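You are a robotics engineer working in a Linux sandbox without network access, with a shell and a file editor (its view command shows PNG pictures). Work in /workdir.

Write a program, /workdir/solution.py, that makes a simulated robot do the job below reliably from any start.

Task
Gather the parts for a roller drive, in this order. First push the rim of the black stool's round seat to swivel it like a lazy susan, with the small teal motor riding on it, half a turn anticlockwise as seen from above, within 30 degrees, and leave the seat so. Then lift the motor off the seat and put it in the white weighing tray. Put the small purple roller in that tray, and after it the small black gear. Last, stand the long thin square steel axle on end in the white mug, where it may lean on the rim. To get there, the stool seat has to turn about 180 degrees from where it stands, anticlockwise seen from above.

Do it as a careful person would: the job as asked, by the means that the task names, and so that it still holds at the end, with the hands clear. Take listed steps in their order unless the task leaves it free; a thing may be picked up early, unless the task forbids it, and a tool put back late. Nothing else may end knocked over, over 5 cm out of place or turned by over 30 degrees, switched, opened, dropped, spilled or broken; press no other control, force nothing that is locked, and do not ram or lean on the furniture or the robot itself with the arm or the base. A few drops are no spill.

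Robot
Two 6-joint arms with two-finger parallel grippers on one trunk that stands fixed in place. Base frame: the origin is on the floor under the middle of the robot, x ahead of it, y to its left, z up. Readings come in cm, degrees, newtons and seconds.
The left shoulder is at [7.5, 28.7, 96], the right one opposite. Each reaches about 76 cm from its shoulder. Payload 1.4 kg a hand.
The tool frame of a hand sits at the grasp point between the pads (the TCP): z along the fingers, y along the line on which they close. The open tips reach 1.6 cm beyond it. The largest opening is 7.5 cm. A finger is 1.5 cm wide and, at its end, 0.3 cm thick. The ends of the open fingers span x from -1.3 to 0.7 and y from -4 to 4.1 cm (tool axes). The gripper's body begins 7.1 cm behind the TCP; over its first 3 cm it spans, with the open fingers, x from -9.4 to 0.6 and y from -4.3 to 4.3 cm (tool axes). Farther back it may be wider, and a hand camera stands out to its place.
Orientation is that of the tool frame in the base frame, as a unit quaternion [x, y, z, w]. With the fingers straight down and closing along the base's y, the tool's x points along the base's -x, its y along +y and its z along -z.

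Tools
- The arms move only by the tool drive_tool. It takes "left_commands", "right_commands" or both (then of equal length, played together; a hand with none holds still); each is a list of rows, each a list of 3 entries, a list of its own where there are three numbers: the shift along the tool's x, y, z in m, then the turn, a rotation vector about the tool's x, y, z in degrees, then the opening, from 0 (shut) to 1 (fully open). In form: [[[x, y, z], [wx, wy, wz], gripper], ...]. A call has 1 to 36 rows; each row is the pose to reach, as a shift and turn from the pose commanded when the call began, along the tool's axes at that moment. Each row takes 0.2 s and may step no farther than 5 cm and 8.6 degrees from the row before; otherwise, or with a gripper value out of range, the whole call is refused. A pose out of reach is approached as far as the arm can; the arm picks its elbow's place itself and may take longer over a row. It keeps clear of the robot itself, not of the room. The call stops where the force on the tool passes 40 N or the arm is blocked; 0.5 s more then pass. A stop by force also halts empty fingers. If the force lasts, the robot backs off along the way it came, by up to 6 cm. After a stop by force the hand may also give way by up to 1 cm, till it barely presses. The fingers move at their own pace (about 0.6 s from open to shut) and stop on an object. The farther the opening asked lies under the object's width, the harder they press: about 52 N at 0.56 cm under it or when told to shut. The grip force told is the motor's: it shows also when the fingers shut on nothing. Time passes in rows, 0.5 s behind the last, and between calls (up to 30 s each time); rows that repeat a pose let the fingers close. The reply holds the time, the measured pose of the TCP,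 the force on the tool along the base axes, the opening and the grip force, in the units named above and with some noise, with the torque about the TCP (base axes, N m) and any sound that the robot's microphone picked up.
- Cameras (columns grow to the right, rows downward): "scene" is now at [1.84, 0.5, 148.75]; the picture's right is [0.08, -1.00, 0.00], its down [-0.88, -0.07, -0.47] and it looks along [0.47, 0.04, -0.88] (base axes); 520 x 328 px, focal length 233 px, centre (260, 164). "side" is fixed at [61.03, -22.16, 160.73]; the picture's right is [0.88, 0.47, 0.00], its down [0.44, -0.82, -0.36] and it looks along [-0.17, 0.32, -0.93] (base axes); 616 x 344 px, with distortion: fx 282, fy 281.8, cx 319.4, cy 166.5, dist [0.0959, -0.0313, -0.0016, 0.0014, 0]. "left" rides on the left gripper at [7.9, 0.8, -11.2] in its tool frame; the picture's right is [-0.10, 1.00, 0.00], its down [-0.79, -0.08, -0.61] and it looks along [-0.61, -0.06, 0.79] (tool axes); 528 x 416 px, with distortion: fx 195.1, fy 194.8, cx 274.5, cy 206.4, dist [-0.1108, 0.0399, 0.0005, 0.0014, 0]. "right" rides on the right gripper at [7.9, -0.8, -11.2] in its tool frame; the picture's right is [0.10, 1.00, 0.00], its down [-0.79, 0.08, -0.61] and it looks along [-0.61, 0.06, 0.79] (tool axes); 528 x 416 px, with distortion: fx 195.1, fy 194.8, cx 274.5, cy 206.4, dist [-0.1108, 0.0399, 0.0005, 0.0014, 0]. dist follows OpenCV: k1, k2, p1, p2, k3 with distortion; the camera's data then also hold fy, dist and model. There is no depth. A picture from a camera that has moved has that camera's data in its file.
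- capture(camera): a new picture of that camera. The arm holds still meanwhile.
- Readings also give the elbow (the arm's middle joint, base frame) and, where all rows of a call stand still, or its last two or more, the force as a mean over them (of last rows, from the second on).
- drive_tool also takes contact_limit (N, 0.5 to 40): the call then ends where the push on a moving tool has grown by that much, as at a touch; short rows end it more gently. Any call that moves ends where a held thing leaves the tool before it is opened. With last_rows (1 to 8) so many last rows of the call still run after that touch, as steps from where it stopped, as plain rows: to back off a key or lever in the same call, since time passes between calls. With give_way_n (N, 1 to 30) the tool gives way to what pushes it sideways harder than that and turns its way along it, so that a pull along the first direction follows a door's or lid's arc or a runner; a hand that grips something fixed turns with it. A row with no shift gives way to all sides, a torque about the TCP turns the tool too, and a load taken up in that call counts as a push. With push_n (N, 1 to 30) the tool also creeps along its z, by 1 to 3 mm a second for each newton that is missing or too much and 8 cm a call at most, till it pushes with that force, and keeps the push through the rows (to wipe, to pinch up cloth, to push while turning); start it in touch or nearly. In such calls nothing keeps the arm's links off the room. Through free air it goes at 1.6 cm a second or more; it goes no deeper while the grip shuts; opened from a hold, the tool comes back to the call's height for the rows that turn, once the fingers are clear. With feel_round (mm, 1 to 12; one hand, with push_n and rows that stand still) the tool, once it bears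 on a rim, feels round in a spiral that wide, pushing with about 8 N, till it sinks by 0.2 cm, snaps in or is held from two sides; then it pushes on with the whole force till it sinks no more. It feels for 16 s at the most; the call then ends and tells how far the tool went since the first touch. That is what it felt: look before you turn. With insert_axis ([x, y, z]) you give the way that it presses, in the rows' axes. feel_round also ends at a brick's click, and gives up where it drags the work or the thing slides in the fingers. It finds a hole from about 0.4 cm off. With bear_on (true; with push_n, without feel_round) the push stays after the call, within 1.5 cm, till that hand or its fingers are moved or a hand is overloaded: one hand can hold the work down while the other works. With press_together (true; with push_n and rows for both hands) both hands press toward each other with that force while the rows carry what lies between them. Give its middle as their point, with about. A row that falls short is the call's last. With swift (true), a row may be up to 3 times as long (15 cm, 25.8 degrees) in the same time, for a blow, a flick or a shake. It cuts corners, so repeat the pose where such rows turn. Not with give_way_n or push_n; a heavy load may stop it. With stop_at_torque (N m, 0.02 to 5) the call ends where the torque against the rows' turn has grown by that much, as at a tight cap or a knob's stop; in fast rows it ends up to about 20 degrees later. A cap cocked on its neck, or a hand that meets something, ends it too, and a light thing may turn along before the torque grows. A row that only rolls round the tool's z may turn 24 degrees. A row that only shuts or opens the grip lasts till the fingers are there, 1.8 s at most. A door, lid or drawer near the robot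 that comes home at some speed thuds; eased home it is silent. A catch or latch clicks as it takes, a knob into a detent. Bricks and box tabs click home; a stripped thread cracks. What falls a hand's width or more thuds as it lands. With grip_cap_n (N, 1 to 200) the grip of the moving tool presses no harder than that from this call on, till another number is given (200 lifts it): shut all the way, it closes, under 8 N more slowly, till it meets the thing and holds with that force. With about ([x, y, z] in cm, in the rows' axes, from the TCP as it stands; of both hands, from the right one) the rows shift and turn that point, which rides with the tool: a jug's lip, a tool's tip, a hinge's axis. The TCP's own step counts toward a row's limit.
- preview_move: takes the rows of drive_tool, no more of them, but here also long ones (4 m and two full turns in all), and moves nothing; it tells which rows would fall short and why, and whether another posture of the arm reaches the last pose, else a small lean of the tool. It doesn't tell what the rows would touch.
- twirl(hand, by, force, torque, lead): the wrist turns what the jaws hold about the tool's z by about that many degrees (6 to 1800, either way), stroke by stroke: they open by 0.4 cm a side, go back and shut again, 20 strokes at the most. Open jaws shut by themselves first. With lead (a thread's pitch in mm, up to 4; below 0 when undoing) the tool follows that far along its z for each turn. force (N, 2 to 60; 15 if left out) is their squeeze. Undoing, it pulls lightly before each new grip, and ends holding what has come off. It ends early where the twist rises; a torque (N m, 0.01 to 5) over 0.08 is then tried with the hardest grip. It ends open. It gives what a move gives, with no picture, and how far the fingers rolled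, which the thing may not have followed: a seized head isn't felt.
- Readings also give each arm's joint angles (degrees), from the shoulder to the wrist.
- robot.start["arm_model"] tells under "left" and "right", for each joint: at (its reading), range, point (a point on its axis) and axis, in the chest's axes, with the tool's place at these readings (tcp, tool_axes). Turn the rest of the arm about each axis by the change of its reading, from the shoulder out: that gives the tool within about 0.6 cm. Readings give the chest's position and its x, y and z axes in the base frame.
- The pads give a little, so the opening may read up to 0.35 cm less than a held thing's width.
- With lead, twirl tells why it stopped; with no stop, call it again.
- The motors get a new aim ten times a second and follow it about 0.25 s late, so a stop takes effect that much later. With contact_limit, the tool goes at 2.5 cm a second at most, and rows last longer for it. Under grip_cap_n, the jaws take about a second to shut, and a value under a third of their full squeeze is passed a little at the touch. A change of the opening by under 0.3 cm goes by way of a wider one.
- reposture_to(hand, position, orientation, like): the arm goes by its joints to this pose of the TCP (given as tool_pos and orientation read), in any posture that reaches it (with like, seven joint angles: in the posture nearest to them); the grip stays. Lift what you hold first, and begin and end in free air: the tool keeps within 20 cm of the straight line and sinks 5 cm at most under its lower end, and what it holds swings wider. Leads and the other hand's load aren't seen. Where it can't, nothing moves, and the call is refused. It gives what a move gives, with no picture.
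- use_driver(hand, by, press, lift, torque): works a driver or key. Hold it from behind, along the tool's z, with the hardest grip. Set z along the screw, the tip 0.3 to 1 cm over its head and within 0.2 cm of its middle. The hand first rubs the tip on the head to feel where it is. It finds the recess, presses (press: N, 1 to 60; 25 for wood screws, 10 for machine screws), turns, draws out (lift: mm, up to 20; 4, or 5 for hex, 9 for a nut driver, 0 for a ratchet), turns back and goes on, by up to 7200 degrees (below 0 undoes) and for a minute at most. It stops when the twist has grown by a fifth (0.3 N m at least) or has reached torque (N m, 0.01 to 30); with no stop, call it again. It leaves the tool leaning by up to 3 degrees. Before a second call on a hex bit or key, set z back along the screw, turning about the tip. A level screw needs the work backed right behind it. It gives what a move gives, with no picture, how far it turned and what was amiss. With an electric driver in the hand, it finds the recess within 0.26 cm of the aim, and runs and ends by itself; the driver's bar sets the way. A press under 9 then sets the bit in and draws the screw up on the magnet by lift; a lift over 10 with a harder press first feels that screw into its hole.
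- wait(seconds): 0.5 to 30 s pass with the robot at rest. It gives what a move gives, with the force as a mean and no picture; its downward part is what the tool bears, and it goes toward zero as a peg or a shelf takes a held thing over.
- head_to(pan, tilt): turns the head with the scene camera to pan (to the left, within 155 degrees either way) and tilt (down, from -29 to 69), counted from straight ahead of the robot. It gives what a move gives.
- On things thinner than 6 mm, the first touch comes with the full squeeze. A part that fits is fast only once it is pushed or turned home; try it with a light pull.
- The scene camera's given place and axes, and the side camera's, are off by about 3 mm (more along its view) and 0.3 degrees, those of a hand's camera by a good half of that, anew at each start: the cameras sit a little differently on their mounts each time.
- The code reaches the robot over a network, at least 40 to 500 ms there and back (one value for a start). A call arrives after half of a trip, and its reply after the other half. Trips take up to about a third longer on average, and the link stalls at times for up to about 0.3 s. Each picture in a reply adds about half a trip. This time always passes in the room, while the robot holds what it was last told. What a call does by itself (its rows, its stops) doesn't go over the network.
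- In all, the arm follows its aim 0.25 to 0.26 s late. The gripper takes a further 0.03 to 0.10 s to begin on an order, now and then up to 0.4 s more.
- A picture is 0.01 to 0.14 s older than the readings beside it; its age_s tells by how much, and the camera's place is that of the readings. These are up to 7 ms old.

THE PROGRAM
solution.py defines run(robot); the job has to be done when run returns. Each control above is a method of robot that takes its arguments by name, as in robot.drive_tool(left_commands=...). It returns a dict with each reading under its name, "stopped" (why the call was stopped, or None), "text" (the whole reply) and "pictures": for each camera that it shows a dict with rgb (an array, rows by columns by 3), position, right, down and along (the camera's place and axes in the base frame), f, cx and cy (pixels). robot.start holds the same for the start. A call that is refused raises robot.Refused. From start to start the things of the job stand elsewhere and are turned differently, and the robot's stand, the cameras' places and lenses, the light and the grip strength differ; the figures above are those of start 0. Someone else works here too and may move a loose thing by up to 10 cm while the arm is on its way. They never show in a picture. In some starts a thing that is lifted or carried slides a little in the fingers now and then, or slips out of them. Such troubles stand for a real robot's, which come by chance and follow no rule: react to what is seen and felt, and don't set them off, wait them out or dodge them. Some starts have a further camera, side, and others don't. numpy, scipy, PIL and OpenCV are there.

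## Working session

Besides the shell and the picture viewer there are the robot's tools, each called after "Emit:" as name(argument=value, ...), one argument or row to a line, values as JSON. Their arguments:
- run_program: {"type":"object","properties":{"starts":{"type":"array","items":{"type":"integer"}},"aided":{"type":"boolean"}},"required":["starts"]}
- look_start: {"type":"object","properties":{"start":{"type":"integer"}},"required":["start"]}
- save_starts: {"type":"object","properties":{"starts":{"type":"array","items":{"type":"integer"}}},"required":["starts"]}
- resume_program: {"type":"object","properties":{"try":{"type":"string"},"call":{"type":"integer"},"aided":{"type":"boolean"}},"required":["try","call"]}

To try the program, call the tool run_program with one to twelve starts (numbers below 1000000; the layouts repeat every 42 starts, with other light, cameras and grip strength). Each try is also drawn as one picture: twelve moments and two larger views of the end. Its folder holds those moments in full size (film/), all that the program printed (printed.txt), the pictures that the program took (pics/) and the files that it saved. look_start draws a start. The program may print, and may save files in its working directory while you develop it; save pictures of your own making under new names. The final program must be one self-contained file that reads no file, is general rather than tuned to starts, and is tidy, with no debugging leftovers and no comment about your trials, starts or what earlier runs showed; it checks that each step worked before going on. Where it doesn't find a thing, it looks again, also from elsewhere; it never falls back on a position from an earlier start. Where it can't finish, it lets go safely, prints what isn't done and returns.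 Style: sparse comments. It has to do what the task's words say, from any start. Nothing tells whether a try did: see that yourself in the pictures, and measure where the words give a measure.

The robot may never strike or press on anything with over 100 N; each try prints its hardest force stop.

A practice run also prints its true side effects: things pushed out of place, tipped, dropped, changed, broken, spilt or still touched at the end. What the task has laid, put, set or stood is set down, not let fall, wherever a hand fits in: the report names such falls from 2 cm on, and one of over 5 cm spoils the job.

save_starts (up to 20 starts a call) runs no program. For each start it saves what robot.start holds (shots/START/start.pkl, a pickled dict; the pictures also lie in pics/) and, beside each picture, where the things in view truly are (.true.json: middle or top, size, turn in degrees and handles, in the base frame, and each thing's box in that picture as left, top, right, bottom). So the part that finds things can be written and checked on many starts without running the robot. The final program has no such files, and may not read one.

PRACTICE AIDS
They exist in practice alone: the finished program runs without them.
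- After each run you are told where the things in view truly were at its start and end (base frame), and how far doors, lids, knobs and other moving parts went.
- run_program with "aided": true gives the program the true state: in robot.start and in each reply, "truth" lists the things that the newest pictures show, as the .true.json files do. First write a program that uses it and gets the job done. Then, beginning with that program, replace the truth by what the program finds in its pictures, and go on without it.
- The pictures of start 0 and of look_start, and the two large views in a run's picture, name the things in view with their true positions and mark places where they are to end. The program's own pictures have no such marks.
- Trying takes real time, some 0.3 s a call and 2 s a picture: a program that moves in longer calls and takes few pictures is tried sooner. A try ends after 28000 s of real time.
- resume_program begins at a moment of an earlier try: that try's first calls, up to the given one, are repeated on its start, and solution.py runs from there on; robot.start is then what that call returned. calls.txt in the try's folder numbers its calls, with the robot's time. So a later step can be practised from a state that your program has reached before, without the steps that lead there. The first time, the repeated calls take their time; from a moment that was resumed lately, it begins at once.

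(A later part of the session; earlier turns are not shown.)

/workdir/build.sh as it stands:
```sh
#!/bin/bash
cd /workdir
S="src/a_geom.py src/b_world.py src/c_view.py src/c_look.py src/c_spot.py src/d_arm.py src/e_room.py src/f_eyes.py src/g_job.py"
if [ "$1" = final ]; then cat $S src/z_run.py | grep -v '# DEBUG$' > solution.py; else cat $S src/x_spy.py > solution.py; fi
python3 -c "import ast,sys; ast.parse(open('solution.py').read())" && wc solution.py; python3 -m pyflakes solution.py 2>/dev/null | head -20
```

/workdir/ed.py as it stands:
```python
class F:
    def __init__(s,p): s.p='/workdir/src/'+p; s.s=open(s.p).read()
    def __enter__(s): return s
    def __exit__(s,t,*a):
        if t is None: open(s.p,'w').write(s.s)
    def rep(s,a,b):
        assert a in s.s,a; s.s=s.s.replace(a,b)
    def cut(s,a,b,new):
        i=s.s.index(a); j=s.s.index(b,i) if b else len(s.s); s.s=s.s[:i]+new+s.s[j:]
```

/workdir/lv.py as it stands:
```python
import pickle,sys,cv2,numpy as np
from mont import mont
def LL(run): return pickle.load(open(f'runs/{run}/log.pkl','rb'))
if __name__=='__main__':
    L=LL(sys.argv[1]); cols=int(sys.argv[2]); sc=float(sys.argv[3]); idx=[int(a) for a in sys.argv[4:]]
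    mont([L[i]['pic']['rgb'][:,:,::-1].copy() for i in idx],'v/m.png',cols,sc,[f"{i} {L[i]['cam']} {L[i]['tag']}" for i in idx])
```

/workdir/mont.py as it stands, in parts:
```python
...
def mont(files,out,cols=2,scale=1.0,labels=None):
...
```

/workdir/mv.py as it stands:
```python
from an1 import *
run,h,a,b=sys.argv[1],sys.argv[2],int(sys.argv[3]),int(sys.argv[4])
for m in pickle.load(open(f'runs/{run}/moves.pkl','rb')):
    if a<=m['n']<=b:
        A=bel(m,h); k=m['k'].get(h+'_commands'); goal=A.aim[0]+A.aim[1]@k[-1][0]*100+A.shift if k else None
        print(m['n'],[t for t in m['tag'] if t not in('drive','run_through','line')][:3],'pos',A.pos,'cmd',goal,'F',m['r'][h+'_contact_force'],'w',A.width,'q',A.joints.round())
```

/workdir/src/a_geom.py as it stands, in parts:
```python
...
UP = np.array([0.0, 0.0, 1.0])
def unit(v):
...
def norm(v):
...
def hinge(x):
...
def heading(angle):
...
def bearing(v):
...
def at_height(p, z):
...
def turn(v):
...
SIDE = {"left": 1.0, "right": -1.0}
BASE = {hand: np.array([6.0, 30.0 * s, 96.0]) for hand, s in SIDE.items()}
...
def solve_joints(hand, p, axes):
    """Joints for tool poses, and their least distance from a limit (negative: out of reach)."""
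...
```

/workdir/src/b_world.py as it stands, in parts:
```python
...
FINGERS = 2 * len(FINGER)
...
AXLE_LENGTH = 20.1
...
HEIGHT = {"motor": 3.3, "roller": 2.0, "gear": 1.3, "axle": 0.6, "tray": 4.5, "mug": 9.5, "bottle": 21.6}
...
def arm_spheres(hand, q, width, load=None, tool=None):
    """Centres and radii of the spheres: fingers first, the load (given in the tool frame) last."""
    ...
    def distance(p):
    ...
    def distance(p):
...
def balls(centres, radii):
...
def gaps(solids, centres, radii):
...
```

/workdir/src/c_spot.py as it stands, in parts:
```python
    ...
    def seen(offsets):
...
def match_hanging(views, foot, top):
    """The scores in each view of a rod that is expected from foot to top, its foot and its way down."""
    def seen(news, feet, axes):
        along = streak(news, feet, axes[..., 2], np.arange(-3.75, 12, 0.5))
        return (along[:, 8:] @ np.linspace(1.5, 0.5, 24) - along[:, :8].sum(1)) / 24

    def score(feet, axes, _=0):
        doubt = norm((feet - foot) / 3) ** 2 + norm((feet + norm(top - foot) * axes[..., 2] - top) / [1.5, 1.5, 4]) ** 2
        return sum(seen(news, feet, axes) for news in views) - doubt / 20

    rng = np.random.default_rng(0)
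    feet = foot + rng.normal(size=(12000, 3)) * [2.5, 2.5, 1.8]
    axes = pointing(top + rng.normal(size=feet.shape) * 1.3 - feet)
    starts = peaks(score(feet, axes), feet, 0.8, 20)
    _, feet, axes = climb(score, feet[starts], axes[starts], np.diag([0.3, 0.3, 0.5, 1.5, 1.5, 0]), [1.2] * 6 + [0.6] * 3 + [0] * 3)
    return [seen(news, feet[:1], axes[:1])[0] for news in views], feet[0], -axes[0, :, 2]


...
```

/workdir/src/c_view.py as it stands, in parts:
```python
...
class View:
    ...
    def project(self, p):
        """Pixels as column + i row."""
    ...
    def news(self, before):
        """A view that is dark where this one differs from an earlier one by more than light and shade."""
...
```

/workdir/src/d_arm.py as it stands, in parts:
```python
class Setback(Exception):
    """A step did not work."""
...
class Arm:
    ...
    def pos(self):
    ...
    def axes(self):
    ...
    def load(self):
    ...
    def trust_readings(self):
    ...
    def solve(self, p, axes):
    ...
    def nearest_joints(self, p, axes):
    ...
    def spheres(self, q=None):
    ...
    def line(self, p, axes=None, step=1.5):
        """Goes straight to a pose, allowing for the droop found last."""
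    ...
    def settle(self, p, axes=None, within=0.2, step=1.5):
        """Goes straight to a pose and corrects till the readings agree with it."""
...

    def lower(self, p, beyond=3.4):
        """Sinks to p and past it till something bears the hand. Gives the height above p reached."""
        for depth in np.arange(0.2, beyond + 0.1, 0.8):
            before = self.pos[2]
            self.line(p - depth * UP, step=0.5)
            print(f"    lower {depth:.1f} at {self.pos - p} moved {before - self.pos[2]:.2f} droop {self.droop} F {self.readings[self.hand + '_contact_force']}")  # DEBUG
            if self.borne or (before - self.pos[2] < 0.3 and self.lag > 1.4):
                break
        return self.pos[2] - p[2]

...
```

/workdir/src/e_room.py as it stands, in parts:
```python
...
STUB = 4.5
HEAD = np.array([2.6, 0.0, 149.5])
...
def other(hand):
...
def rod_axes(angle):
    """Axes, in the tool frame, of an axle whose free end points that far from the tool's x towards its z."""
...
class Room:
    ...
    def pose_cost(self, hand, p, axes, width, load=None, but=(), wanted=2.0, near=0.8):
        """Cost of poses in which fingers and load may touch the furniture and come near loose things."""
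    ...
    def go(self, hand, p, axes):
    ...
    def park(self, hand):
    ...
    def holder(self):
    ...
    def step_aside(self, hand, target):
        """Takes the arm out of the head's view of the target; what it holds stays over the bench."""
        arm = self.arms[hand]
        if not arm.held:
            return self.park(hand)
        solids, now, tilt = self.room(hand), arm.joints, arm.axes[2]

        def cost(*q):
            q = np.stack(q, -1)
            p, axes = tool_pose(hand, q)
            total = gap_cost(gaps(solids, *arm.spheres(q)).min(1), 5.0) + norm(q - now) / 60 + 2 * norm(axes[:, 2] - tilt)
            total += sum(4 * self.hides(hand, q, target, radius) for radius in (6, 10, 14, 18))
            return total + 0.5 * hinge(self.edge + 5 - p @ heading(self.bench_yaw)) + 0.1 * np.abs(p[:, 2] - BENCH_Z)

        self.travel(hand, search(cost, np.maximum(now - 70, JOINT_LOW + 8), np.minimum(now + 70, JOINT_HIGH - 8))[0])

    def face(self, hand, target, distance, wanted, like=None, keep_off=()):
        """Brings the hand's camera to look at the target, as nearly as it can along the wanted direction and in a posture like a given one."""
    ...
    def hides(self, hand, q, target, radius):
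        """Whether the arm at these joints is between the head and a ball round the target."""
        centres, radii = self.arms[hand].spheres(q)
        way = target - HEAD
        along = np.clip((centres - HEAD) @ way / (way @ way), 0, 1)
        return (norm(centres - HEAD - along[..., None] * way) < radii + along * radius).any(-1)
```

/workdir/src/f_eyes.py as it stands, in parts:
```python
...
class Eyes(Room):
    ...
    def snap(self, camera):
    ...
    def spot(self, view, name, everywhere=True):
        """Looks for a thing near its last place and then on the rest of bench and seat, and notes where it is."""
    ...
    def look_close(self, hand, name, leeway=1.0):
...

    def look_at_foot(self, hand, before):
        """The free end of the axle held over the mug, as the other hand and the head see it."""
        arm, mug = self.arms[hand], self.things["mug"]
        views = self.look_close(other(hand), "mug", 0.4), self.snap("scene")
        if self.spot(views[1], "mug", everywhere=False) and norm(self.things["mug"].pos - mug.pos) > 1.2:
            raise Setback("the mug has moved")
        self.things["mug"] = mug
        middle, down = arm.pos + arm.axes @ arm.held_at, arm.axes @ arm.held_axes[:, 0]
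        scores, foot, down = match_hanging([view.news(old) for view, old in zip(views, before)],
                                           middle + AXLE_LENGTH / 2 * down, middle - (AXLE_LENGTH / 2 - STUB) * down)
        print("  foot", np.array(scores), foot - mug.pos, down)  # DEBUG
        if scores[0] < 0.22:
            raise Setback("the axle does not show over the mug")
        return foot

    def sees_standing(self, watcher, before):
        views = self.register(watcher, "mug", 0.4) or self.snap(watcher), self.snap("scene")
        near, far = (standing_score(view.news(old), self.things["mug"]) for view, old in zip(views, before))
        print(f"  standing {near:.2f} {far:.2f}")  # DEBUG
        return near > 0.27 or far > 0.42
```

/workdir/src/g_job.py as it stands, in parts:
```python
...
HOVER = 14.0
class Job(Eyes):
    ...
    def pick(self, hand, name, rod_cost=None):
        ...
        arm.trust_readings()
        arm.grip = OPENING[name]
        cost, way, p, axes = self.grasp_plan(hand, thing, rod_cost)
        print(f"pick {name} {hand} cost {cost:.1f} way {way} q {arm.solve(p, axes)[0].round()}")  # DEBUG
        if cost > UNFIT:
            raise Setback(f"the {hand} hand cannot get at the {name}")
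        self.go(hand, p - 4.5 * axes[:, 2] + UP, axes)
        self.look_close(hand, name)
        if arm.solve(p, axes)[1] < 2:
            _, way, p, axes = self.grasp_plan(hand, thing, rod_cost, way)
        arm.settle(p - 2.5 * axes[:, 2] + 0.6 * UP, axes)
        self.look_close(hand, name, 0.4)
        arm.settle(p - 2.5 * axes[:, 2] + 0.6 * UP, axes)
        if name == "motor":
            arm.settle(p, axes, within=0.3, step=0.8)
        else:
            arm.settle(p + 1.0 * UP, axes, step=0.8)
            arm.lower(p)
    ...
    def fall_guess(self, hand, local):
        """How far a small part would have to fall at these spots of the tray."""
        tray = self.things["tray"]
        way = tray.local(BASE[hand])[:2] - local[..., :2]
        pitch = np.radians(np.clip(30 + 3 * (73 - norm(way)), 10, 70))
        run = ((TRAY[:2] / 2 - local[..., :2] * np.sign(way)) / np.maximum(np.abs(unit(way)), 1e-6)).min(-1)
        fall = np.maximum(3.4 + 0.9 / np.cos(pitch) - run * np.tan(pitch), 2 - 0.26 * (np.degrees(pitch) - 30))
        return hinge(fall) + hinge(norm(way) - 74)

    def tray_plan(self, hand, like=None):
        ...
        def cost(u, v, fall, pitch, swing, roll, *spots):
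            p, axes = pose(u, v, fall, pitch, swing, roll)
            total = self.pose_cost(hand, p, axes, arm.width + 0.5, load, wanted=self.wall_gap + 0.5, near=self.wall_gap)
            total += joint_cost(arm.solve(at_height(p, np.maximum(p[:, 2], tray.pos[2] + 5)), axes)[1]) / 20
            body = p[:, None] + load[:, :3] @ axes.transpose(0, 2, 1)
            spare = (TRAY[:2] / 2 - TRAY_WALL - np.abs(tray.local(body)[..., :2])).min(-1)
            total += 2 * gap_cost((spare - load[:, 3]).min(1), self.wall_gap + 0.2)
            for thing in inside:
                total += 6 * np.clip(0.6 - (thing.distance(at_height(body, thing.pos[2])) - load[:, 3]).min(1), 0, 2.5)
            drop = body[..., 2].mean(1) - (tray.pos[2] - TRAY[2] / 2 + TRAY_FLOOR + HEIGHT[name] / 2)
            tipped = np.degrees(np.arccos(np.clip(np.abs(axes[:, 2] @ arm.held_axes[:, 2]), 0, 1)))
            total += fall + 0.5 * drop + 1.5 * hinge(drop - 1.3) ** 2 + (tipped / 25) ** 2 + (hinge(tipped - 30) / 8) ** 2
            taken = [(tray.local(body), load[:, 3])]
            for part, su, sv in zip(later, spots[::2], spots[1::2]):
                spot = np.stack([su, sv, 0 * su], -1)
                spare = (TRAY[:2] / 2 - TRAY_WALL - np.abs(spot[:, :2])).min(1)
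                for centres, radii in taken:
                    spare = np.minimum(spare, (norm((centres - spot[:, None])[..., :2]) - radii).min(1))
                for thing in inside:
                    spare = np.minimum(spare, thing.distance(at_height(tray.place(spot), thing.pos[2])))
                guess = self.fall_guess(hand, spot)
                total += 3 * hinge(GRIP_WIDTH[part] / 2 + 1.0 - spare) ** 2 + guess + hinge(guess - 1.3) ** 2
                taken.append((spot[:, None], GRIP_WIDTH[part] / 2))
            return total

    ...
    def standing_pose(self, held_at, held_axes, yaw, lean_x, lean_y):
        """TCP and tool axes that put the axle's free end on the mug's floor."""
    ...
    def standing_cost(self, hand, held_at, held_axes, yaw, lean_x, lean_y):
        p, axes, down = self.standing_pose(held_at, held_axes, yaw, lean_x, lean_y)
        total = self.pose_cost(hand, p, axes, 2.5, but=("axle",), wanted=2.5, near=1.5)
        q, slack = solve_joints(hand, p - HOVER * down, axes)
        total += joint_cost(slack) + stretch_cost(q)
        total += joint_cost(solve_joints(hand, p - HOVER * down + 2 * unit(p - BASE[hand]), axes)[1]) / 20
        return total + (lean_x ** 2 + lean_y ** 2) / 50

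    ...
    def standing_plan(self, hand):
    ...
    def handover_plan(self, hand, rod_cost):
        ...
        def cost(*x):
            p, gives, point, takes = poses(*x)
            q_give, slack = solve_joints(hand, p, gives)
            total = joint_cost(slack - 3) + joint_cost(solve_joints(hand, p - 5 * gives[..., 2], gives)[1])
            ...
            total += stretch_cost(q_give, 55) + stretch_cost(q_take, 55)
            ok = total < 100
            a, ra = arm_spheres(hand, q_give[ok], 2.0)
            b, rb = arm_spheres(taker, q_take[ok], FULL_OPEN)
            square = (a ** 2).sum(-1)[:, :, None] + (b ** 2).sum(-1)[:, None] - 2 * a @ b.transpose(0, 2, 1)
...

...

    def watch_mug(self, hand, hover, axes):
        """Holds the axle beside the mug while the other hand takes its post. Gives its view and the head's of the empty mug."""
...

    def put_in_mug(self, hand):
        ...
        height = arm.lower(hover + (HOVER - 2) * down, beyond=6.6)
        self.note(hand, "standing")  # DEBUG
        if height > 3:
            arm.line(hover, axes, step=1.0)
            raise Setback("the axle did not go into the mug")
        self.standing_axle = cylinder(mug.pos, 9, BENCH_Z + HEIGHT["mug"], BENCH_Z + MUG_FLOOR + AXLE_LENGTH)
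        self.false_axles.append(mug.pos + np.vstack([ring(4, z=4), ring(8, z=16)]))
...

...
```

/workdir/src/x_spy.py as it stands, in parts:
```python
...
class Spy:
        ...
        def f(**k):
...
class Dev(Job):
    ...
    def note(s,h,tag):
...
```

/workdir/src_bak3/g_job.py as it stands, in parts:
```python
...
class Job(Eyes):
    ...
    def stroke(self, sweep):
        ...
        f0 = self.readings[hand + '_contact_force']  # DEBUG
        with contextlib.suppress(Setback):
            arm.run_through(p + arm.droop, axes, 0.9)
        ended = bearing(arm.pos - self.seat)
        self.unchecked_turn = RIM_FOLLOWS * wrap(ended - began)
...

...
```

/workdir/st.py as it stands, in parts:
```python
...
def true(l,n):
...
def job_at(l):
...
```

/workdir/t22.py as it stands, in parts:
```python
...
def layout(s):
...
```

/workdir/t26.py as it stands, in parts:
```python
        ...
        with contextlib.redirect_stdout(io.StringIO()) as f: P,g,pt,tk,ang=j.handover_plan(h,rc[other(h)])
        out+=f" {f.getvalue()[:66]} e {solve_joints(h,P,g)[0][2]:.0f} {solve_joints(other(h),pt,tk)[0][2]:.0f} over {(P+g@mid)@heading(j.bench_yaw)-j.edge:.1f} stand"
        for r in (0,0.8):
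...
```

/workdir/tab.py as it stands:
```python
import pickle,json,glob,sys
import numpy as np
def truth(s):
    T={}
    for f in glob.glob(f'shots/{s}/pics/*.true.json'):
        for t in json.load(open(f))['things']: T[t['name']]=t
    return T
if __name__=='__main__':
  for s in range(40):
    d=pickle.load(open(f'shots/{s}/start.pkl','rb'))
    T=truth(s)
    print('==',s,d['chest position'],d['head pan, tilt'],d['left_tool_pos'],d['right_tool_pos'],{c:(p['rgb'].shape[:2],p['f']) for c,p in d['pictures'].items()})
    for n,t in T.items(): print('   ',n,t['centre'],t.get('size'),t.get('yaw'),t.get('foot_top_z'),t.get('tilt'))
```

```bash
cd /workdir && python3 lv.py 018_start96 5 0.7 48 50 52 54 56 58 60 62 64 57 && python3 mv.py 018_start96 left 205 246 | cut -c1-190; sed -n 36,47p runs/018_start48/out.txt | cut -c1-200;  sed -n 88,104p runs/018_start48/out.txt | cut -c1-200; python3 mv.py 018_start48 right 195 204 | cut -c1-190
```

```text
205 ['follow', 'travel', 'park'] pos [62.88 -6.03 84.74] cmd None F [-3.9, 2.0, 2.3] w 0.53 q [-28.  65.  84. -51.  -1. -75.]
206 ['follow', 'travel', 'go'] pos [ 48.9   19.42 104.79] cmd [ 48.76  19.62 105.1 ] F [3.1, -2.5, 0.4] w 0.53 q [-29.  -1. 120.  -7.  47. -16.]
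207 ['follow', 'travel', 'go'] pos [ 48.88  19.43 104.76] cmd None F [3.5, -0.9, -0.7] w 0.53 q [-29.  -1. 120.  -7.  47. -16.]
208 ['follow', 'travel', 'go'] pos [ 48.87  19.43 104.74] cmd None F [2.8, -0.5, -0.6] w 0.53 q [-29.  -1. 120.  -7.  47. -16.]
211 ['settle', 'put_in_mug', 'stand_axle'] pos [ 58.46  17.21 103.71] cmd [ 58.94  17.05 104.1 ] F [-6.1, 3.3, -2.6] w 0.53 q [-25.  20.  98.  -7.  44. -14.]
212 ['settle', 'put_in_mug', 'stand_axle'] pos [ 59.02  16.98 104.2 ] cmd [ 59.42  16.88 104.5 ] F [-5.0, 1.7, -1.3] w 0.53 q [-25.  21.  95.  -6.  44. -14.]
215 ['settle', 'put_in_mug', 'stand_axle'] pos [ 58.7   17.25 103.59] cmd [ 58.7   17.44 104.5 ] F [5.9, -2.8, -0.5] w 0.53 q [-25.  21.  97.  -6.  44. -14.]
216 ['settle', 'put_in_mug', 'stand_axle'] pos [ 58.31  17.56 104.36] cmd [ 58.22  17.79 105.01] F [3.7, -2.2, 0.6] w 0.53 q [-25.  19.  97.  -6.  43. -14.]
219 ['settle', 'put_in_mug', 'stand_axle'] pos [ 58.1   16.87 104.6 ] cmd [ 58.38  16.69 105.01] F [-2.4, 2.4, -1.4] w 0.53 q [-26.  19.  97.  -5.  44. -14.]
220 ['settle', 'put_in_mug', 'stand_axle'] pos [ 58.25  16.6  104.  ] cmd [ 58.66  16.32 104.51] F [-4.4, 2.5, -2.2] w 0.53 q [-26.  20.  96.  -5.  44. -14.]
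223 ['settle', 'put_in_mug', 'stand_axle'] pos [ 58.65  17.38 104.12] cmd [ 59.12  17.35 104.51] F [-0.7, -1.2, 0.3] w 0.53 q [-25.  20.  96.  -6.  43. -14.]
226 ['follow', 'travel', 'go'] pos [ 48.83  19.66 104.6 ] cmd [ 48.76  19.62 105.1 ] F [4.1, -1.8, 0.9] w 0.53 q [-28.  -1. 120.  -7.  46. -15.]
227 ['follow', 'travel', 'go'] pos [ 48.82  19.66 104.59] cmd None F [2.3, -1.6, 0.3] w 0.53 q [-28.  -1. 120.  -7.  46. -15.]
230 ['settle', 'put_in_mug', 'stand_axle'] pos [ 58.6   17.12 103.84] cmd [ 58.94  17.05 104.1 ] F [-6.9, 3.2, -2.7] w 0.53 q [-25.  20.  97.  -7.  44. -14.]
231 ['settle', 'put_in_mug', 'stand_axle'] pos [ 59.01  17.   104.1 ] cmd [ 59.28  16.97 104.37] F [-4.6, 0.8, -2.3] w 0.53 q [-25.  21.  96.  -6.  44. -14.]
234 ['settle', 'put_in_mug', 'stand_axle'] pos [ 58.94  15.06 104.02] cmd [ 59.22  14.84 104.37] F [-4.9, 3.9, -3.0] w 0.53 q [-27.  23.  93.  -5.  45. -15.]
237 ['settle', 'put_in_mug', 'stand_axle'] pos [ 58.92  15.01 104.07] cmd [ 59.18  14.73 104.37] F [-3.9, 3.2, -2.1] w 0.53 q [-28.  23.  93.  -4.  46. -15.]
238 ['put_in_mug', 'stand_axle'] pos [60.26 14.18 97.69] cmd [59.18 14.73 93.87] F [0.7, -0.9, 5.0] w 0.53 q [-28.  30. 103. -30.  46. -15.]
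239 ['lower', 'put_in_mug', 'stand_axle'] pos [60.67 13.32 96.57] cmd [59.18 14.73 92.17] F [1.6, -1.2, 5.1] w 0.55 q [-28.  32. 104. -34.  45. -17.]
240 ['lower', 'put_in_mug', 'stand_axle'] pos [59.55 13.82 92.64] cmd [59.18 14.73 91.37] F [0.2, -0.7, 2.8] w 0.55 q [-28.  34. 106. -32.  45. -16.]
241 ['lower', 'put_in_mug', 'stand_axle'] pos [59.46 13.93 91.93] cmd [59.18 14.73 90.57] F [0.8, -0.9, 3.0] w 0.53 q [-28.  35. 106. -32.  45. -15.]
242 ['lower', 'put_in_mug', 'stand_axle'] pos [59.69 13.95 91.87] cmd [59.18 14.73 89.77] F [-1.6, -0.6, 3.9] w 0.53 q [-28.  36. 106. -35.  46. -15.]
244 ['set_grip', 'release', 'put_in_mug'] pos [59.53 14.18 91.38] cmd [59.18 14.73 89.77] F [-1.1, -0.4, 3.1] w 1.52 q [-28.  36. 106. -34.  46. -15.]
245 ['set_grip', 'release', 'put_in_mug'] pos [59.35 14.41 90.84] cmd [59.18 14.73 89.77] F [-0.6, 0.6, 1.9] w 3.02 q [-28.  36. 107. -34.  46. -15.]
246 ['set_grip', 'release', 'put_in_mug'] pos [59.29 14.45 90.76] cmd [59.18 14.73 89.77] F [-2.1, 0.8, 2.4] w 5.03 q [-28.  36. 107. -34.  46. -15.]
set at [-0.18  0.01  0.14]
  down motor w 3.72 obj [77.3, 7.4, 78.6] tilt 36 in read tool [ 1.41 -0.38  1.51] held_at [0.08 0.   1.34] call 95 pic 14
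  released motor w 4.53 obj [77.9, 7.3, 75.9] tilt 0 in read tool [ 9.19 -4.34  8.  ] held_at None call 99 pic 15
  face left [169.03 -32.9  -54.92  27.1 ] 1.7
  close tray left 0.78 shift [-0.29  0.73 -1.38] skew [-0.8  3.4  0.1]
    in tray motor 0.51
  tray has motor err [-0.02 -0.03  0.  ] true local [ 1.68  0.31 -0.3 ] tilt 0
  spot roller [52.2 -2.  75. ] err [-0.1 -0.4  0. ] 0 pic 17 call 104 
pick roller left cost 0.0 way [ 7.5  29.94 -0.01  0.  ] q [-35.  59.  70.  21.   4.  -7.]
  MOVED mug [-0.59  4.27  0.  ] -1.0 call 107
  close roller left 0.98 shift [-0.33  0.8  -1.01] skew [ 1.   0.6 -1. ]
  close roller left 0.98 shift [ 0.08 -0.   -0.04] skew [-0.3 -0.1 -0.1]
    in tray roller 0.86
    in tray gear 0.83
  tray has motor err [-0.01 -0.01  0.  ] true local [ 1.85  0.53 -0.3 ] tilt 0
  tray has roller err [ 0.45 -0.17 -0.25] true local [ 0.09 -3.21 -0.7 ] tilt 90
  tray has gear err [-0.04  0.01  0.  ] true local [-2.41 -0.9  -1.3 ] tilt 0
  spot axle [ 66.3  -20.37  74.3 ] err [-0.8  -0.37  0.  ] 0 pic 37 call 187 
pick axle right cost 12.8 way [-119.02   21.56   -0.07   -1.5 ] q [10. 68. 50. 41. -4.  9.]
  close axle right 0.87 shift [-1.76 -1.22 -0.06] skew [-0.2  0.4  2.2]
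  close axle right 0.83 shift [-0.54 -0.12 -0.02] skew [-0.2 -0.   0.6]
  STOP 202 stopped in row 3 (right hand): the force on the tool passed its limit at 40 N (the readings are from after the stop); the commanded pose is now the measured one ['drive', 'run_through', 'li
Setback: stopped in row 3 (right hand): the force on the tool passed its limit at 40 N (the readings are from after the stop); the commanded pose is now the measured one
  spot axle [ 66.29 -20.31  74.3 ] err [-0.81 -0.31  0.  ] 0 pic 40 call 205 
pick axle right cost 12.8 way [-132.12   21.47    0.23   -1.51] q [10. 68. 50. 41. -3.  9.]
  close axle right 0.85 shift [-2.02 -1.25  0.05] skew [-0.3 -0.3  2.4]
  close axle right 0.81 shift [0.31 0.04 0.02] skew [0.  0.  0.3]
    lower 0.2 at [0.14 0.01 1.02] moved 0.12 droop [-0.88 -0.3  -1.64] F [5.4, 0.5, 5.4]
  gripped axle w 0.51 obj [67.2, -19.6, 74.3] tilt 0 in read tool [-2.9  -0.46  4.35] held_at None call 220 pic 43
196 ['settle', 'pick:axle', 'stand_axle'] pos [ 60.41 -20.29  80.27] cmd [ 60.08 -20.36  79.63] F [-13.7, -3.6, 1.9] w 2.79 q [11. 73. 29. 55. -5. 13.]
197 ['settle', 'pick:axle', 'stand_axle'] pos [ 58.91 -20.66  76.34] cmd [ 59.56 -20.47  78.01] F [15.3, 2.4, -1.6] w 2.79 q [11. 74. 37. 50. -4. 13.]
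198 ['settle', 'pick:axle', 'stand_axle'] pos [ 59.68 -20.55  79.08] cmd [ 59.78 -20.42  79.14] F [-6.1, -0.9, -0.2] w 2.79 q [11. 72. 35. 52. -4. 13.]
199 ['settle', 'pick:axle', 'stand_axle'] pos [ 59.74 -20.39  78.9 ] cmd [ 59.87 -20.29  78.69] F [-6.7, -0.9, 0.6] w 2.79 q [11. 72. 34. 52. -5. 13.]
200 ['settle', 'pick:axle', 'stand_axle'] pos [ 59.93 -20.37  78.72] cmd [ 59.91 -20.32  78.43] F [-1.4, -0.4, 0.6] w 2.79 q [11. 73. 33. 52. -5. 13.]
201 ['settle', 'pick:axle', 'stand_axle'] pos [ 60.26 -20.32  76.52] cmd [ 60.47 -20.39  76.47] F [-13.1, -3.1, 0.8] w 2.79 q [11. 76. 31. 51. -5. 13.]
202 ['settle', 'pick:axle', 'stand_axle'] pos [ 59.55 -20.54  75.49] cmd [ 60.49 -20.57  76.62] F [14.9, 4.3, -2.1] w 2.79 q [11. 78. 31. 52. -4. 13.]
203 ['back_off'] pos [ 58.76 -20.58  81.72] cmd [ 58.54 -20.54  81.82] F [0.4, -0.1, -1.9] w 2.79 q [11. 68. 36. 56. -4. 13.]
204 ['follow', 'travel', 'park'] pos [ 20.05 -47.91 105.22] cmd [ 20.15 -47.79 105.69] F [2.4, -2.3, 2.5] w 2.79 q [-47. -12.  98.  78.   2.  -1.]
```

View /workdir/v/m.png

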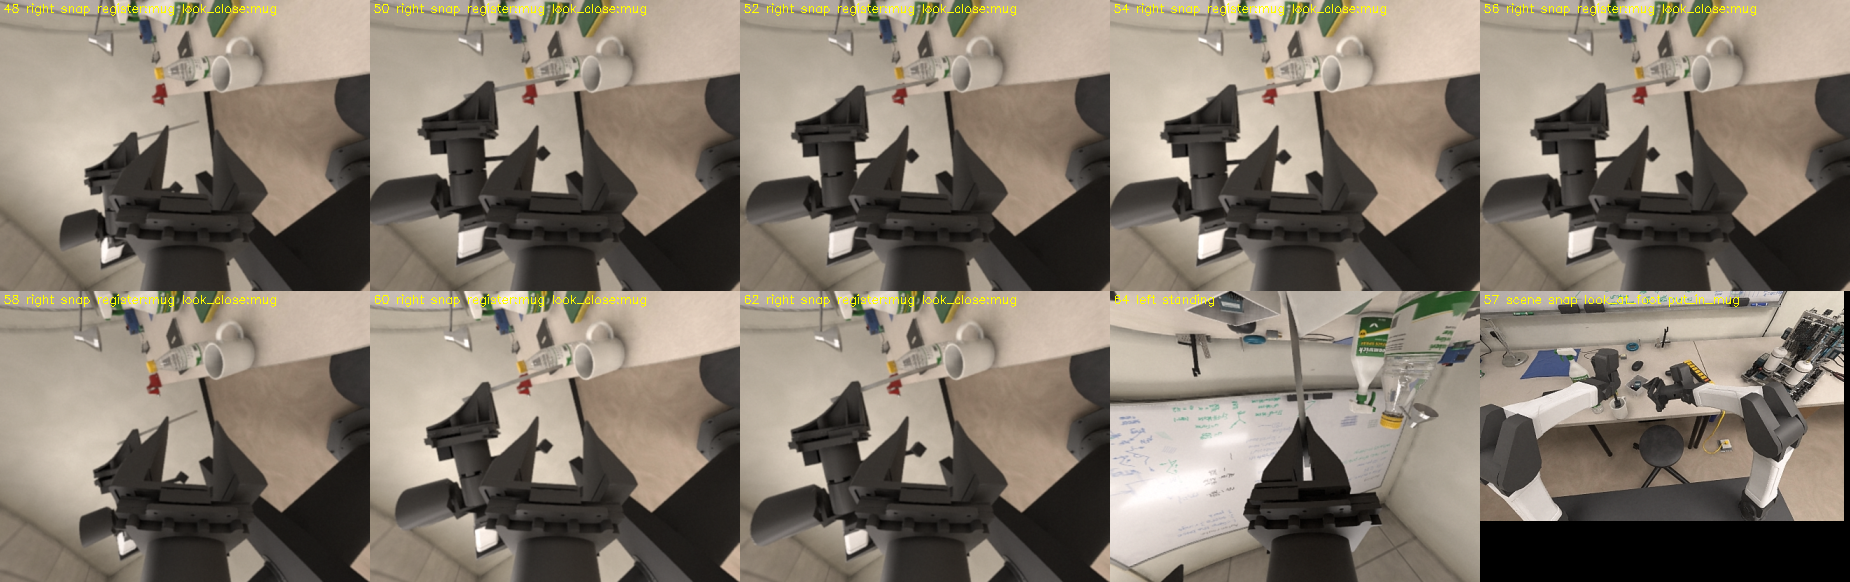

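```bash
cd /workdir && for r in runs/01[378]_*; do echo -n "$(basename $r): "; grep "foot" $r/out.txt | awk '{printf "%s%s ", $2, " "$3}'; echo; done | cut -c1-120 | paste - - ; grep "MOVED mug" runs/01*/out.txt | cut -c1-120; cat > t28.py <<'E'
from st import *
L=LL('018_start83'); j=job_at(L[59]); M=pickle.load(open('runs/018_start83/moves.pkl','rb'))
for m in M:
    if 255<=m['n']<=260:
        j.readings.update(m['r']); a,ra=j.arms['left'].spheres(); b,rb=j.arms['right'].spheres()
        d=norm(a[:,None]-b)-ra[:,None]-rb; print(m['n'],m['tag'][:5],d.min().round(1),np.unravel_index(d.argmin(),d.shape),len(a),FINGERS)
L=LL('018_start48'); j=job_at(L[17]); M=pickle.load(open('runs/018_start48/moves.pkl','rb')); mug=true(L[17],'mug'); print(mug.pos,mug.yaw,j.things['mug'].yaw)
for m in M:
    if 99<=m['n']<=107:
      for h in SIDE:
        k=m['k'].get(h+'_commands')
        if k:
            p0,r0=m['arms'][h]['aim']; P=p0+np.array([r[0] for r in k])*100@r0.T; Rr=r0@turn(np.array([r[1] for r in k])); q,_=solve_joints(h,P,Rr)
            print(m['n'],h,m['tag'][3:6],gaps([mug.distance],*arm_spheres(h,q,5)).min(1).round())
E
python3 t28.py
```

```text
013_start44: [0.6 0.65] [0.71 0.67] 	013_start45: [0.9 0. [0.85 0. 
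013_start47: [0.69 0. [0.67 0. [0.68 0. [0.63 0. [0.69 0. 	013_start54: 
013_start64: [0.87 0.67] 	013_start65: [0.77 0.56] 
013_start67: [0.49 0.47] 	013_start69: 
013_start76: [0.67 0.63] 	013_start77: 
013_start79: [0.8 0.65] [0.64 0.6 	013_start81: [0.68 0. [0.66 0. 
017_start106: [0.78 0.86] 	017_start111: [0.72 0. 
017_start119: [0.87 0.54] [0.92 0.55] 	017_start48: [0.75 0. 
017_start60: [0.8 0.69] 	017_start61: [0.81 0.65] 
017_start62: [0.83 0. [0.78 0. 	017_start63: [0.71 0. [0.76 0. [0.63 0. 
017_start66: [0.8 0.69] 	017_start68: [0.79 0.61] 
017_start78: [0.83 0.75] [0.79 0.82] 	017_start96: 
018_start46: [0.75 0.75] 	018_start48: [0.55 0.64] [0.43 0.74] 
018_start49: [0.75 0.13] [0.88 0. [0.68 0. 	018_start50: [0.7 0.45] 
018_start51: [0.82 0.04] [0.88 0.04] [0.77 0.21] 	018_start53: [0.83 0.55] [0.87 0.49] 
018_start57: [0.61 0.65] 	018_start68: [0.72 0.68] [0.73 0.65] 
018_start70: [0.81 0. 	018_start80: [0.76 0.79] 
018_start83: [0.82 0. [0.87 0. [0.85 0. 	018_start96: [0.57 0. [0.81 0. [0.8 0. [0.8 0. [0.76 0. [0.7 0. 
runs/013_start54/out.txt:  MOVED mug [-1.2   1.64 -0.3 ] 39.0 call 97
runs/013_start54/out.txt:  MOVED mug [ 5.29 -0.64 -0.6 ] 34.0 call 104
runs/013_start54/out.txt:  MOVED mug [ 1.85  0.94 -0.7 ] -2.0 call 108
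runs/013_start64/out.txt:  MOVED mug [0.7  0.37 0.  ] 2.0 call 155
runs/013_start64/out.txt:  MOVED mug [0.6  0.27 0.  ] 2.0 call 185
runs/013_start69/out.txt:  MOVED mug [ 0.6  -0.03  0.1 ] -1.0 call 79
runs/018_start48/out.txt:  MOVED mug [-0.59  4.27  0.  ] -1.0 call 107
runs/018_start96/out.txt:  MOVED mug [ 0.05 -1.07 -0.7 ] 18.0 call 243
runs/018_start96/out.txt:  MOVED mug [-1.38 -2.23 -0.9 ] 16.0 call 249
255 ['drive', 'set_grip', 'release', 'put_in_mug', 'stand_axle'] 4.7 (np.int64(63), np.int64(18)) 65 34
256 ['drive', 'run_through', 'line', 'put_in_mug', 'stand_axle'] 0.7 (np.int64(63), np.int64(16)) 65 34
258 ['drive', 'run_through', 'follow', 'travel', 'park'] 0.8 (np.int64(63), np.int64(16)) 65 34
259 ['drive', 'run_through', 'line', 'back_off'] 2.4 (np.int64(63), np.int64(16)) 65 34
260 ['drive', 'run_through', 'follow', 'travel', 'park'] 46.8 (np.int64(54), np.int64(55)) 65 34
[57.97 19.76 78.7 ] -169.0 191.55585885254084
100 left ['travel', 'go', 'face'] [ 2.  2.  3.  3.  4.  5.  7.  8.  9.  9.  9.  9.  9.  9. 10. 10. 10. 10.]
102 left ['travel', 'park', 'step_aside'] [10. 10.  9. 10. 11. 12. 14. 15. 17. 19. 20. 21. 22. 23. 24. 26. 27. 28. 29. 31. 32. 33. 34. 35.]
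103 left ['travel', 'park', 'step_aside'] [37. 38. 39. 39. 40. 41. 41. 42. 42.]
105 left ['travel', 'go', 'pick:roller'] [41. 40. 38. 36. 33. 31. 28. 26. 23. 21. 19. 18. 16. 14. 12. 10.  8.  6.  5.  6.  8. 10. 11. 12.]
106 left ['travel', 'go', 'pick:roller'] [13.]
```

```bash
cd /workdir && cat > t28.py <<'E'
from st import *
ims=[];lab=[]
for run in ['018_start96','018_start83','018_start70','018_start51','018_start49','017_start62','017_start111','013_start81']:
    L=LL(run); l=next(l for l in L if l['cam']=='scene' and 'look_at_foot' in l['tag']); j=job_at(l); v=j.snap('scene'); h=j.holder(); a=j.arms[h]
    foot=a.pos+a.axes@(a.held_at+10*a.held_axes[:,0]); z=v.project(foot[None])[0]; x,y=int(z.real),int(z.imag)
    im=l['pic']['rgb'][:,:,::-1].copy(); big=cv2.resize(im[y-50:y+30,x-45:x+35],None,fx=4,fy=4,interpolation=cv2.INTER_CUBIC)
    cs,_=cv2.findContours(cv2.resize(v.open[y-50:y+30,x-45:x+35],None,fx=4,fy=4,interpolation=0),cv2.RETR_LIST,1); cv2.drawContours(big,cs,-1,(0,255,0),1); cv2.circle(big,(180,200),3,(0,0,255),-1)
    ims.append(big); lab.append(f"{run} {h} yaw {bearing(a.axes[:,2]):.0f} head {bearing(foot-HEAD):.0f}")
mont(ims,'v/m.png',4,1.0,lab)
E
python3 t28.py; cat > t29.py <<'E'
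from t22 import *
ys=np.arange(-70.,91,10)
print(' '*22,*[f'{y:4.0f}' for y in ys])
for s in range(42):
    j=layout(s)
    if j.bench_yaw: continue
    ax=rod_axes(15); at=ax[:,0]*5.55-[0,0,0.8]; 
    off=bearing(j.standing_pose(at,ax,0,0,0)[1][:,2]); Y=ys-off
    c=j.standing_cost('left',at,ax,Y,0*Y,0*Y); p,axes,down=j.standing_pose(at,ax,Y,0*Y,0*Y); j.readings['left_gripper_width']=0.5; j.arms['left'].grip=0
    hid=j.hides('left',solve_joints('left',p+14*UP,axes)[0],j.things['mug'].pos+11*UP,2.5)
    if norm(j.things['mug'].pos[:2]-BASE['left'][:2])<58 or s%5==0: print(f"{s:2d} {str(j.things['mug'].pos[:2].round()):19s}",*[f"{min(x,99):3.0f}"+' *'[int(h)] for x,h in zip(c,hid)])
E
python3 t29.py
```

```text
                        -70  -60  -50  -40  -30  -20  -10    0   10   20   30   40   50   60   70   80   90
 0 [56. 21.]             8    2    1    0    0    0    0    0    0*   0*   0*   0*   0    6   99*  99*  99*
 1 [63. 23.]            54    8    2    0    0    0    0    0    0*   0*   0*   0    0   99*  99*  99*  99*
 5 [64. 21.]            15    0    0    0    0    0    0    0    0*   0*   0*   0    6   99*  99*  99*  99*
 6 [58. 20.]            76    4    0    0    0    0    0    0    0*   0*   0*   0    0   99*  99*  99*  99*
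 7 [53. 25.]            90   10    3    0    0    0    0    0    0    0*   0*   0*   0    0   99*  99*  99*
 8 [55. 16.]             0    0    0    0    0    0    0    0    0*   0*   0*   0    0   99*  99*  99*  99*
10 [67. 21.]            99    8    1    0    0    0    0    0    0*   0*   0*   0   99*  99*  99*  99*  99*
12 [58. 17.]             3    1    0    0    0    0    0    0    0*   0*   0*   0    0   99*  99*  99*  99*
15 [71. 16.]            99   99   99    5    0    0    0    0*   0*   6*  99*  99*  99*  99*  99*  99*  99*
17 [56. 20.]             6    1    0    0    0    0    0    0    0*   0*   0*   0*   0   99*  99*  99*  99*
19 [54. 20.]             0    0    0    0    0    0    0    0    0*   0*   0*   0*   0    6   99*  99*  99*
20 [70. 15.]            99   99   52    4    0    0    0    0*   0*   0*  99*  99*  99*  99*  99*  99*  99*
21 [59. 25.]            90   90   90   90   12    3    0    0    0*   0*   0*   0*   0    0   99*  99*  99*
25 [77. 15.]            99*  99   99   99   99   99   99   99*  99*  99*  99*  99*  99*  99*  99*  99*  99*
30 [65. 20.]            99   70   46    4    0    0    0    0    0*   0*   0*   0   99*  99*  99*  99*  99*
35 [63. 20.]             9    1    0    0    0    0    0    0    0*   0*   0*   0    6   99*  99*  99*  99*
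37 [63. 22.]            13    1    0    0    0    0    0    0    0*   0*   0*   0    0   99*  99*  99*  99*
40 [64. 16.]            12    4    1    0    0    0    0    0*   0*   0*   0*   0   99*  99*  99*  99*  99*
41 [62. 22.]            32    5    1    0    0    0    0    0    0*   0*   0*   0    0   99*  99*  99*  99*
```

View /workdir/v/m.png

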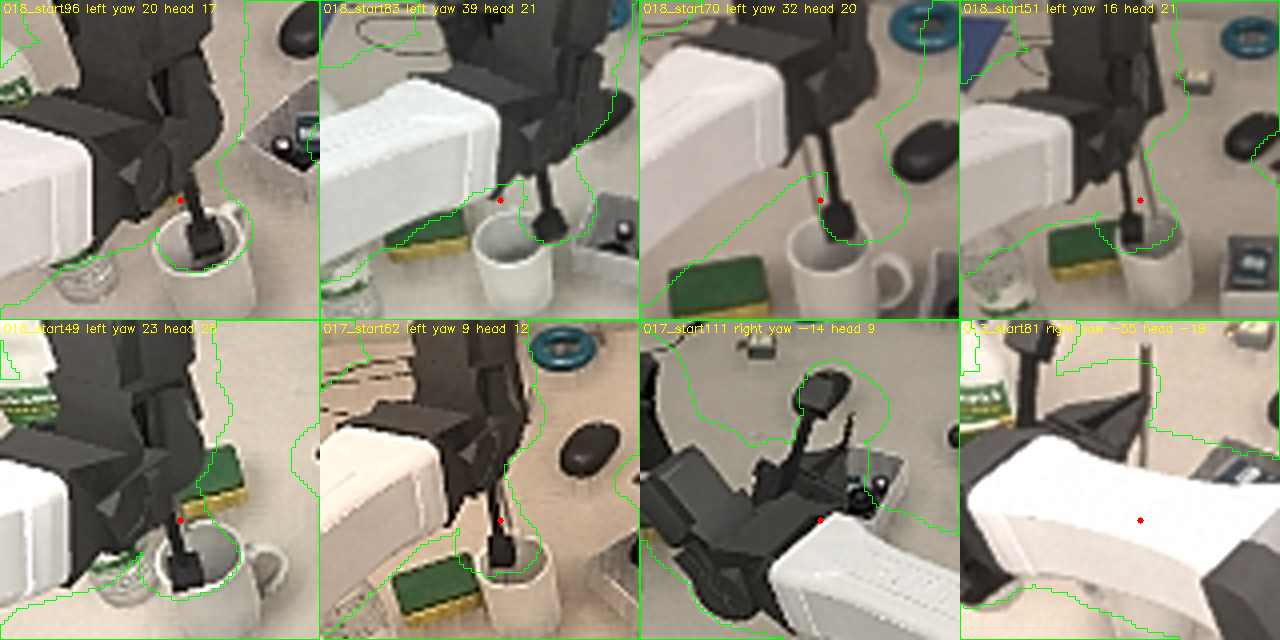

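```bash
cd /workdir && cat > e5.py <<'E'
from ed import F
with F('e_room.py') as f:
    f.rep('centres, radii = self.arms[hand].spheres(q)\n        way','centres, radii = arm_spheres(hand, q, self.arms[hand].width)\n        way')
with F('d_arm.py') as f:
    f.rep('def lower(self, p, beyond=3.4):','def lower(self, p, beyond=3.4, down=-UP):')
    f.rep('self.line(p - depth * UP, step=0.5)','self.line(p + depth * down, step=0.5)')
with F('f_eyes.py') as f:
    f.cut('    def look_at_foot(','    def sees_standing','''    def look_at_foot(self, hand, before):
        """For each of two cameras that shows the hanging axle: the way across its sight, and how far the free end is off that way."""
        arm, mug = self.arms[hand], self.things["mug"]
        views = self.look_close(other(hand), "mug", 0.4), self.snap("scene")
        if self.spot(views[1], "mug", everywhere=False) and norm(self.things["mug"].pos - mug.pos) > 1.2:
            raise Setback("the mug has moved")
        self.things["mug"] = mug
        middle, down = arm.pos + arm.axes @ arm.held_at, arm.axes @ arm.held_axes[:, 0]
        expected = middle + AXLE_LENGTH / 2 * down
        scores, foot = match_hanging([view.news(old) for view, old in zip(views, before)], expected, expected - (AXLE_LENGTH - STUB) * down)
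        print("  foot", np.array(scores), foot - mug.pos, foot - expected)  # DEBUG
        ways = [unit(np.cross(foot - view.pos, UP)) for view, score in zip(views, scores) if score > 0.25]
        return [(way, way @ (foot - expected)) for way in ways]

''')
with F('c_spot.py') as f:
    f.rep('''from foot to top, its foot and its way down.''','from foot to top, and its foot as seen.')
    f.rep(', feet[0], -axes[0, :, 2]',', feet[0]')
with F('g_job.py') as f:
    f.rep('''        if arm.solve(p, axes)[1] < 2:
            _, way, p, axes''','''        _, way, p, axes''')
    f.rep('''        return total + (lean_x ** 2''','''        ok = total < 100
        total[ok] += sum(3 * self.hides(hand, q[ok], self.things["mug"].pos + 12 * UP, radius) for radius in (1, 2.5, 4))
        return total + (lean_x ** 2''')
    f.cut('    def watch_mug(','        self.note(hand, "standing")','''    def watch_mug(self, hand, hover, axes, post):
        """Holds the axle beside the mug while the other hand takes its post. Gives its view and the head's of the empty mug."""
        arm, mug = self.arms[hand], self.things["mug"]
        aside = np.arange(-60.0, 61, 15)
        spots = hover + UP + 10.5 * heading(bearing(BASE[hand] - mug.pos) + aside)
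        costs = self.pose_cost(hand, spots, np.tile(axes, (len(spots), 1, 1)), arm.width, arm.load, wanted=4.0, near=4.0)
        self.go(hand, spots[np.argmin(costs + np.abs(aside) / 30)], axes)
        needed = [balls(*arm.spheres(arm.nearest_joints(hover + offset, axes)))
                  for offset in (2 * UP, -HOVER * UP, -12 * (UP + axes[:, 2]))]
        across = heading(bearing(mug.pos - HEAD) + post * SIDE[hand])
        self.face(other(hand), mug.pos + 10 * UP, 30, across - 0.5 * UP, keep_off=needed)
        return self.look_close(other(hand), "mug"), self.snap("scene")

    def aim_at_mug(self, hand, hover, axes):
        """Brings the axle's free end over the mug by crossing lines of sight. Gives the TCP for that and the views of the empty mug."""
        error, sightings = np.zeros(3), []
        for post in (70, 0, 110):
            before = self.watch_mug(hand, hover, axes, post)
            for _ in range(2):
                self.arms[hand].settle(hover - error, axes, within=0.4)
                sightings += self.look_at_foot(hand, before)
                known = sum((np.outer(way, way) for way, _ in sightings), np.diag([0.05, 0.05, 1]))
                error = np.linalg.solve(known, sum((way * off for way, off in sightings), np.zeros(3)))
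            print("  error", error, np.linalg.eigvalsh(known))  # DEBUG
            if np.linalg.eigvalsh(known)[0] > 0.3:
                return hover - error, before
        raise Setback("the axle does not show over the mug")

    def put_in_mug(self, hand):
        """True if the axle shows standing in the mug afterwards."""
        arm, mug = self.arms[hand], self.things["mug"]
        arm.trust_readings()
        _, p, axes, down = self.standing_plan(hand)
        print("standing", _, solve_joints(hand, p, axes)[0].round(), down)  # DEBUG
        hover, before = self.aim_at_mug(hand, p - HOVER * down, axes)
        arm.settle(hover, axes, within=0.4)
        if arm.lower(hover + 1.5 * down, HOVER + 3.5, down) > 6.5 - HOVER:
            arm.line(hover, axes, step=1.0)
            raise Setback("the axle did not go into the mug")
''')
    f.cut('''        if height > 3:''','''        self.standing_axle = cyl''','')
    f.rep('''        self.park(hand)
        return self.sees_standing''','''        with contextlib.suppress(Setback):
            self.park(hand)
        return self.sees_standing''')
E
python3 e5.py && ./build.sh && sed -i 's/out+=f" {f.getvalue()\[:66\]} e/out+=f" {f.getvalue()[-26:-14]} e/' t26.py && (python3 t26.py 2 8 12 13 14 15 19 20 > o1.txt & python3 t26.py 24 25 26 27 34 39 21 7 > o2.txt; wait); cat o1.txt o2.txt
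```

```text
 1906 11423 94218 solution.py
2 right c 14.3 tilt 38 e 50 lift 56   10.] 0.943 e 64 94 over 6.4 stand 0.0 0.0
8 right c 12.9 tilt 24 e 51 lift 35 direct 7.4
12 right c 13.8 tilt 33 e 50 lift 51   15.] 0.883 e 64 87 over 6.0 stand 0.0 0.0
13 right c 13.1 tilt 26 e 50 lift 39   20.] 2.134 e 63 70 over 6.3 stand 1.1 1.4
14 right c 2.2 tilt 8 e 50 lift 13 direct 0.1
15 right c 12.9 tilt 24 e 51 lift 35   15.] 0.794 e 64 65 over 6.0 stand 0.0 0.0
19 right c 12.9 tilt 24 e 51 lift 35   15.] 0.796 e 64 58 over 6.1 stand 0.0 0.0
20 right c 13.8 tilt 33 e 50 lift 51   16.] 0.866 e 61 82 over 6.0 stand 0.0 0.0
24 right c 13.1 tilt 26 e 50 lift 39   10.] 0.858 e 69 57 over 6.0 stand 0.0 0.0
25 right c 12.9 tilt 24 e 51 lift 35   -0.] 1.359 e 61 59 over 6.0 stand 0.0 0.0
26 right c 12.9 tilt 24 e 51 lift 35   10.] 0.846 e 72 60 over 6.4 stand 0.0 0.0
27 right c 14.0 tilt 35 e 50 lift 53 1.  14.] 0.8 e 59 76 over 6.1 stand 0.0 0.0
34 right c 1.5 tilt 10 e 94 lift 37 direct 0.7
39 right c 0.8 tilt 11 e 50 lift 17 direct 0.1
21 right c 12.9 tilt 24 e 51 lift 35   14.] 0.801 e 55 58 over 6.5 stand 0.0 0.0
7 right c 12.9 tilt 24 e 51 lift 35   15.] 0.827 e 55 67 over 6.1 stand 0.0 0.0
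```

```bash
cd /workdir && cat > e5.py <<'E'
from ed import F
with F('g_job.py') as f:
    f.rep('> 6.5 - HOVER','> 5 - HOVER')
    f.rep('''                total += 6 * np.clip(0.6 - (thing.distance(at_height(body, thing.pos[2])) - load[:, 3]).min(1), 0, 2.5)
''','''                overlap = 0.6 - (thing.distance(at_height(body, thing.pos[2])) - load[:, 3]).min(1)
                total += 2 * HEIGHT[thing.name] ** 2 * np.clip(overlap, 0, 2.5)
''')
    f.rep('hinge(fall) + hinge(norm(way) - 74)','hinge(fall) + 2 * hinge(norm(way) - 73.5)')
E
python3 e5.py && ./build.sh && python3 t27.py 26 35 22 12 23 36 27 13 20 5
```

```text
 1907 11432 94282 solution.py
26 left d 75.8 78.7  24.4 f2.3 p23 r -19 e33 |  27.0 f3.4 p33 r  14 e33 |  55.8 f3.7 p33 r  14 e31
35 left d 75.5 86.3  31.5 f2.7 p20 r -25 e30 |  36.8 f3.7 p23 r -38 e30 |  50.9 f3.5 p23 r  19 e29
22 left d 75.3 81.9  25.5 f2.6 p26 r -10 e32 |  31.0 f3.3 p31 r -21 e33 |  57.5 f3.8 p25 r   6 e33
12 left d 75.3 81.1  24.8 f2.7 p21 r -25 e31 |  27.7 f3.3 p25 r  -7 e30 |  42.6 f3.6 p28 r  24 e33
23 left d 75.2 75.6  23.7 f2.5 p24 r  -7 e32 |  25.9 f3.2 p31 r  12 e36 |  49.6 f3.6 p28 r   2 e38
36 left d 75.1 80.8  25.6 f2.9 p21 r -19 e31 |  25.3 f3.1 p29 r  -4 e33 |  35.9 f4.1 p21 r -31 e30
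27 left d 74.5 79.1  37.7 f3.5 p16 r -35 e29 |  37.9 f4.3 p22 r  25 e32 |  49.8 f4.4 p26 r -34 e30
13 left d 74.3 79.7  16.1 f2.5 p24 r -11 e35 |  16.0 f2.7 p26 r  27 e32 |  40.5 f3.7 p29 r  12 e32
20 left d 73.9 73.9  15.2 f1.7 p26 r  11 e34 |  21.8 f2.8 p25 r -30 e31 |  20.5 f3.7 p22 r  10 e30
5 left d 73.9 88.2  20.1 f2.0 p24 r  16 e30 |  22.9 f3.1 p24 r -29 e30 |  32.7 f3.3 p25 r -22 e30
```

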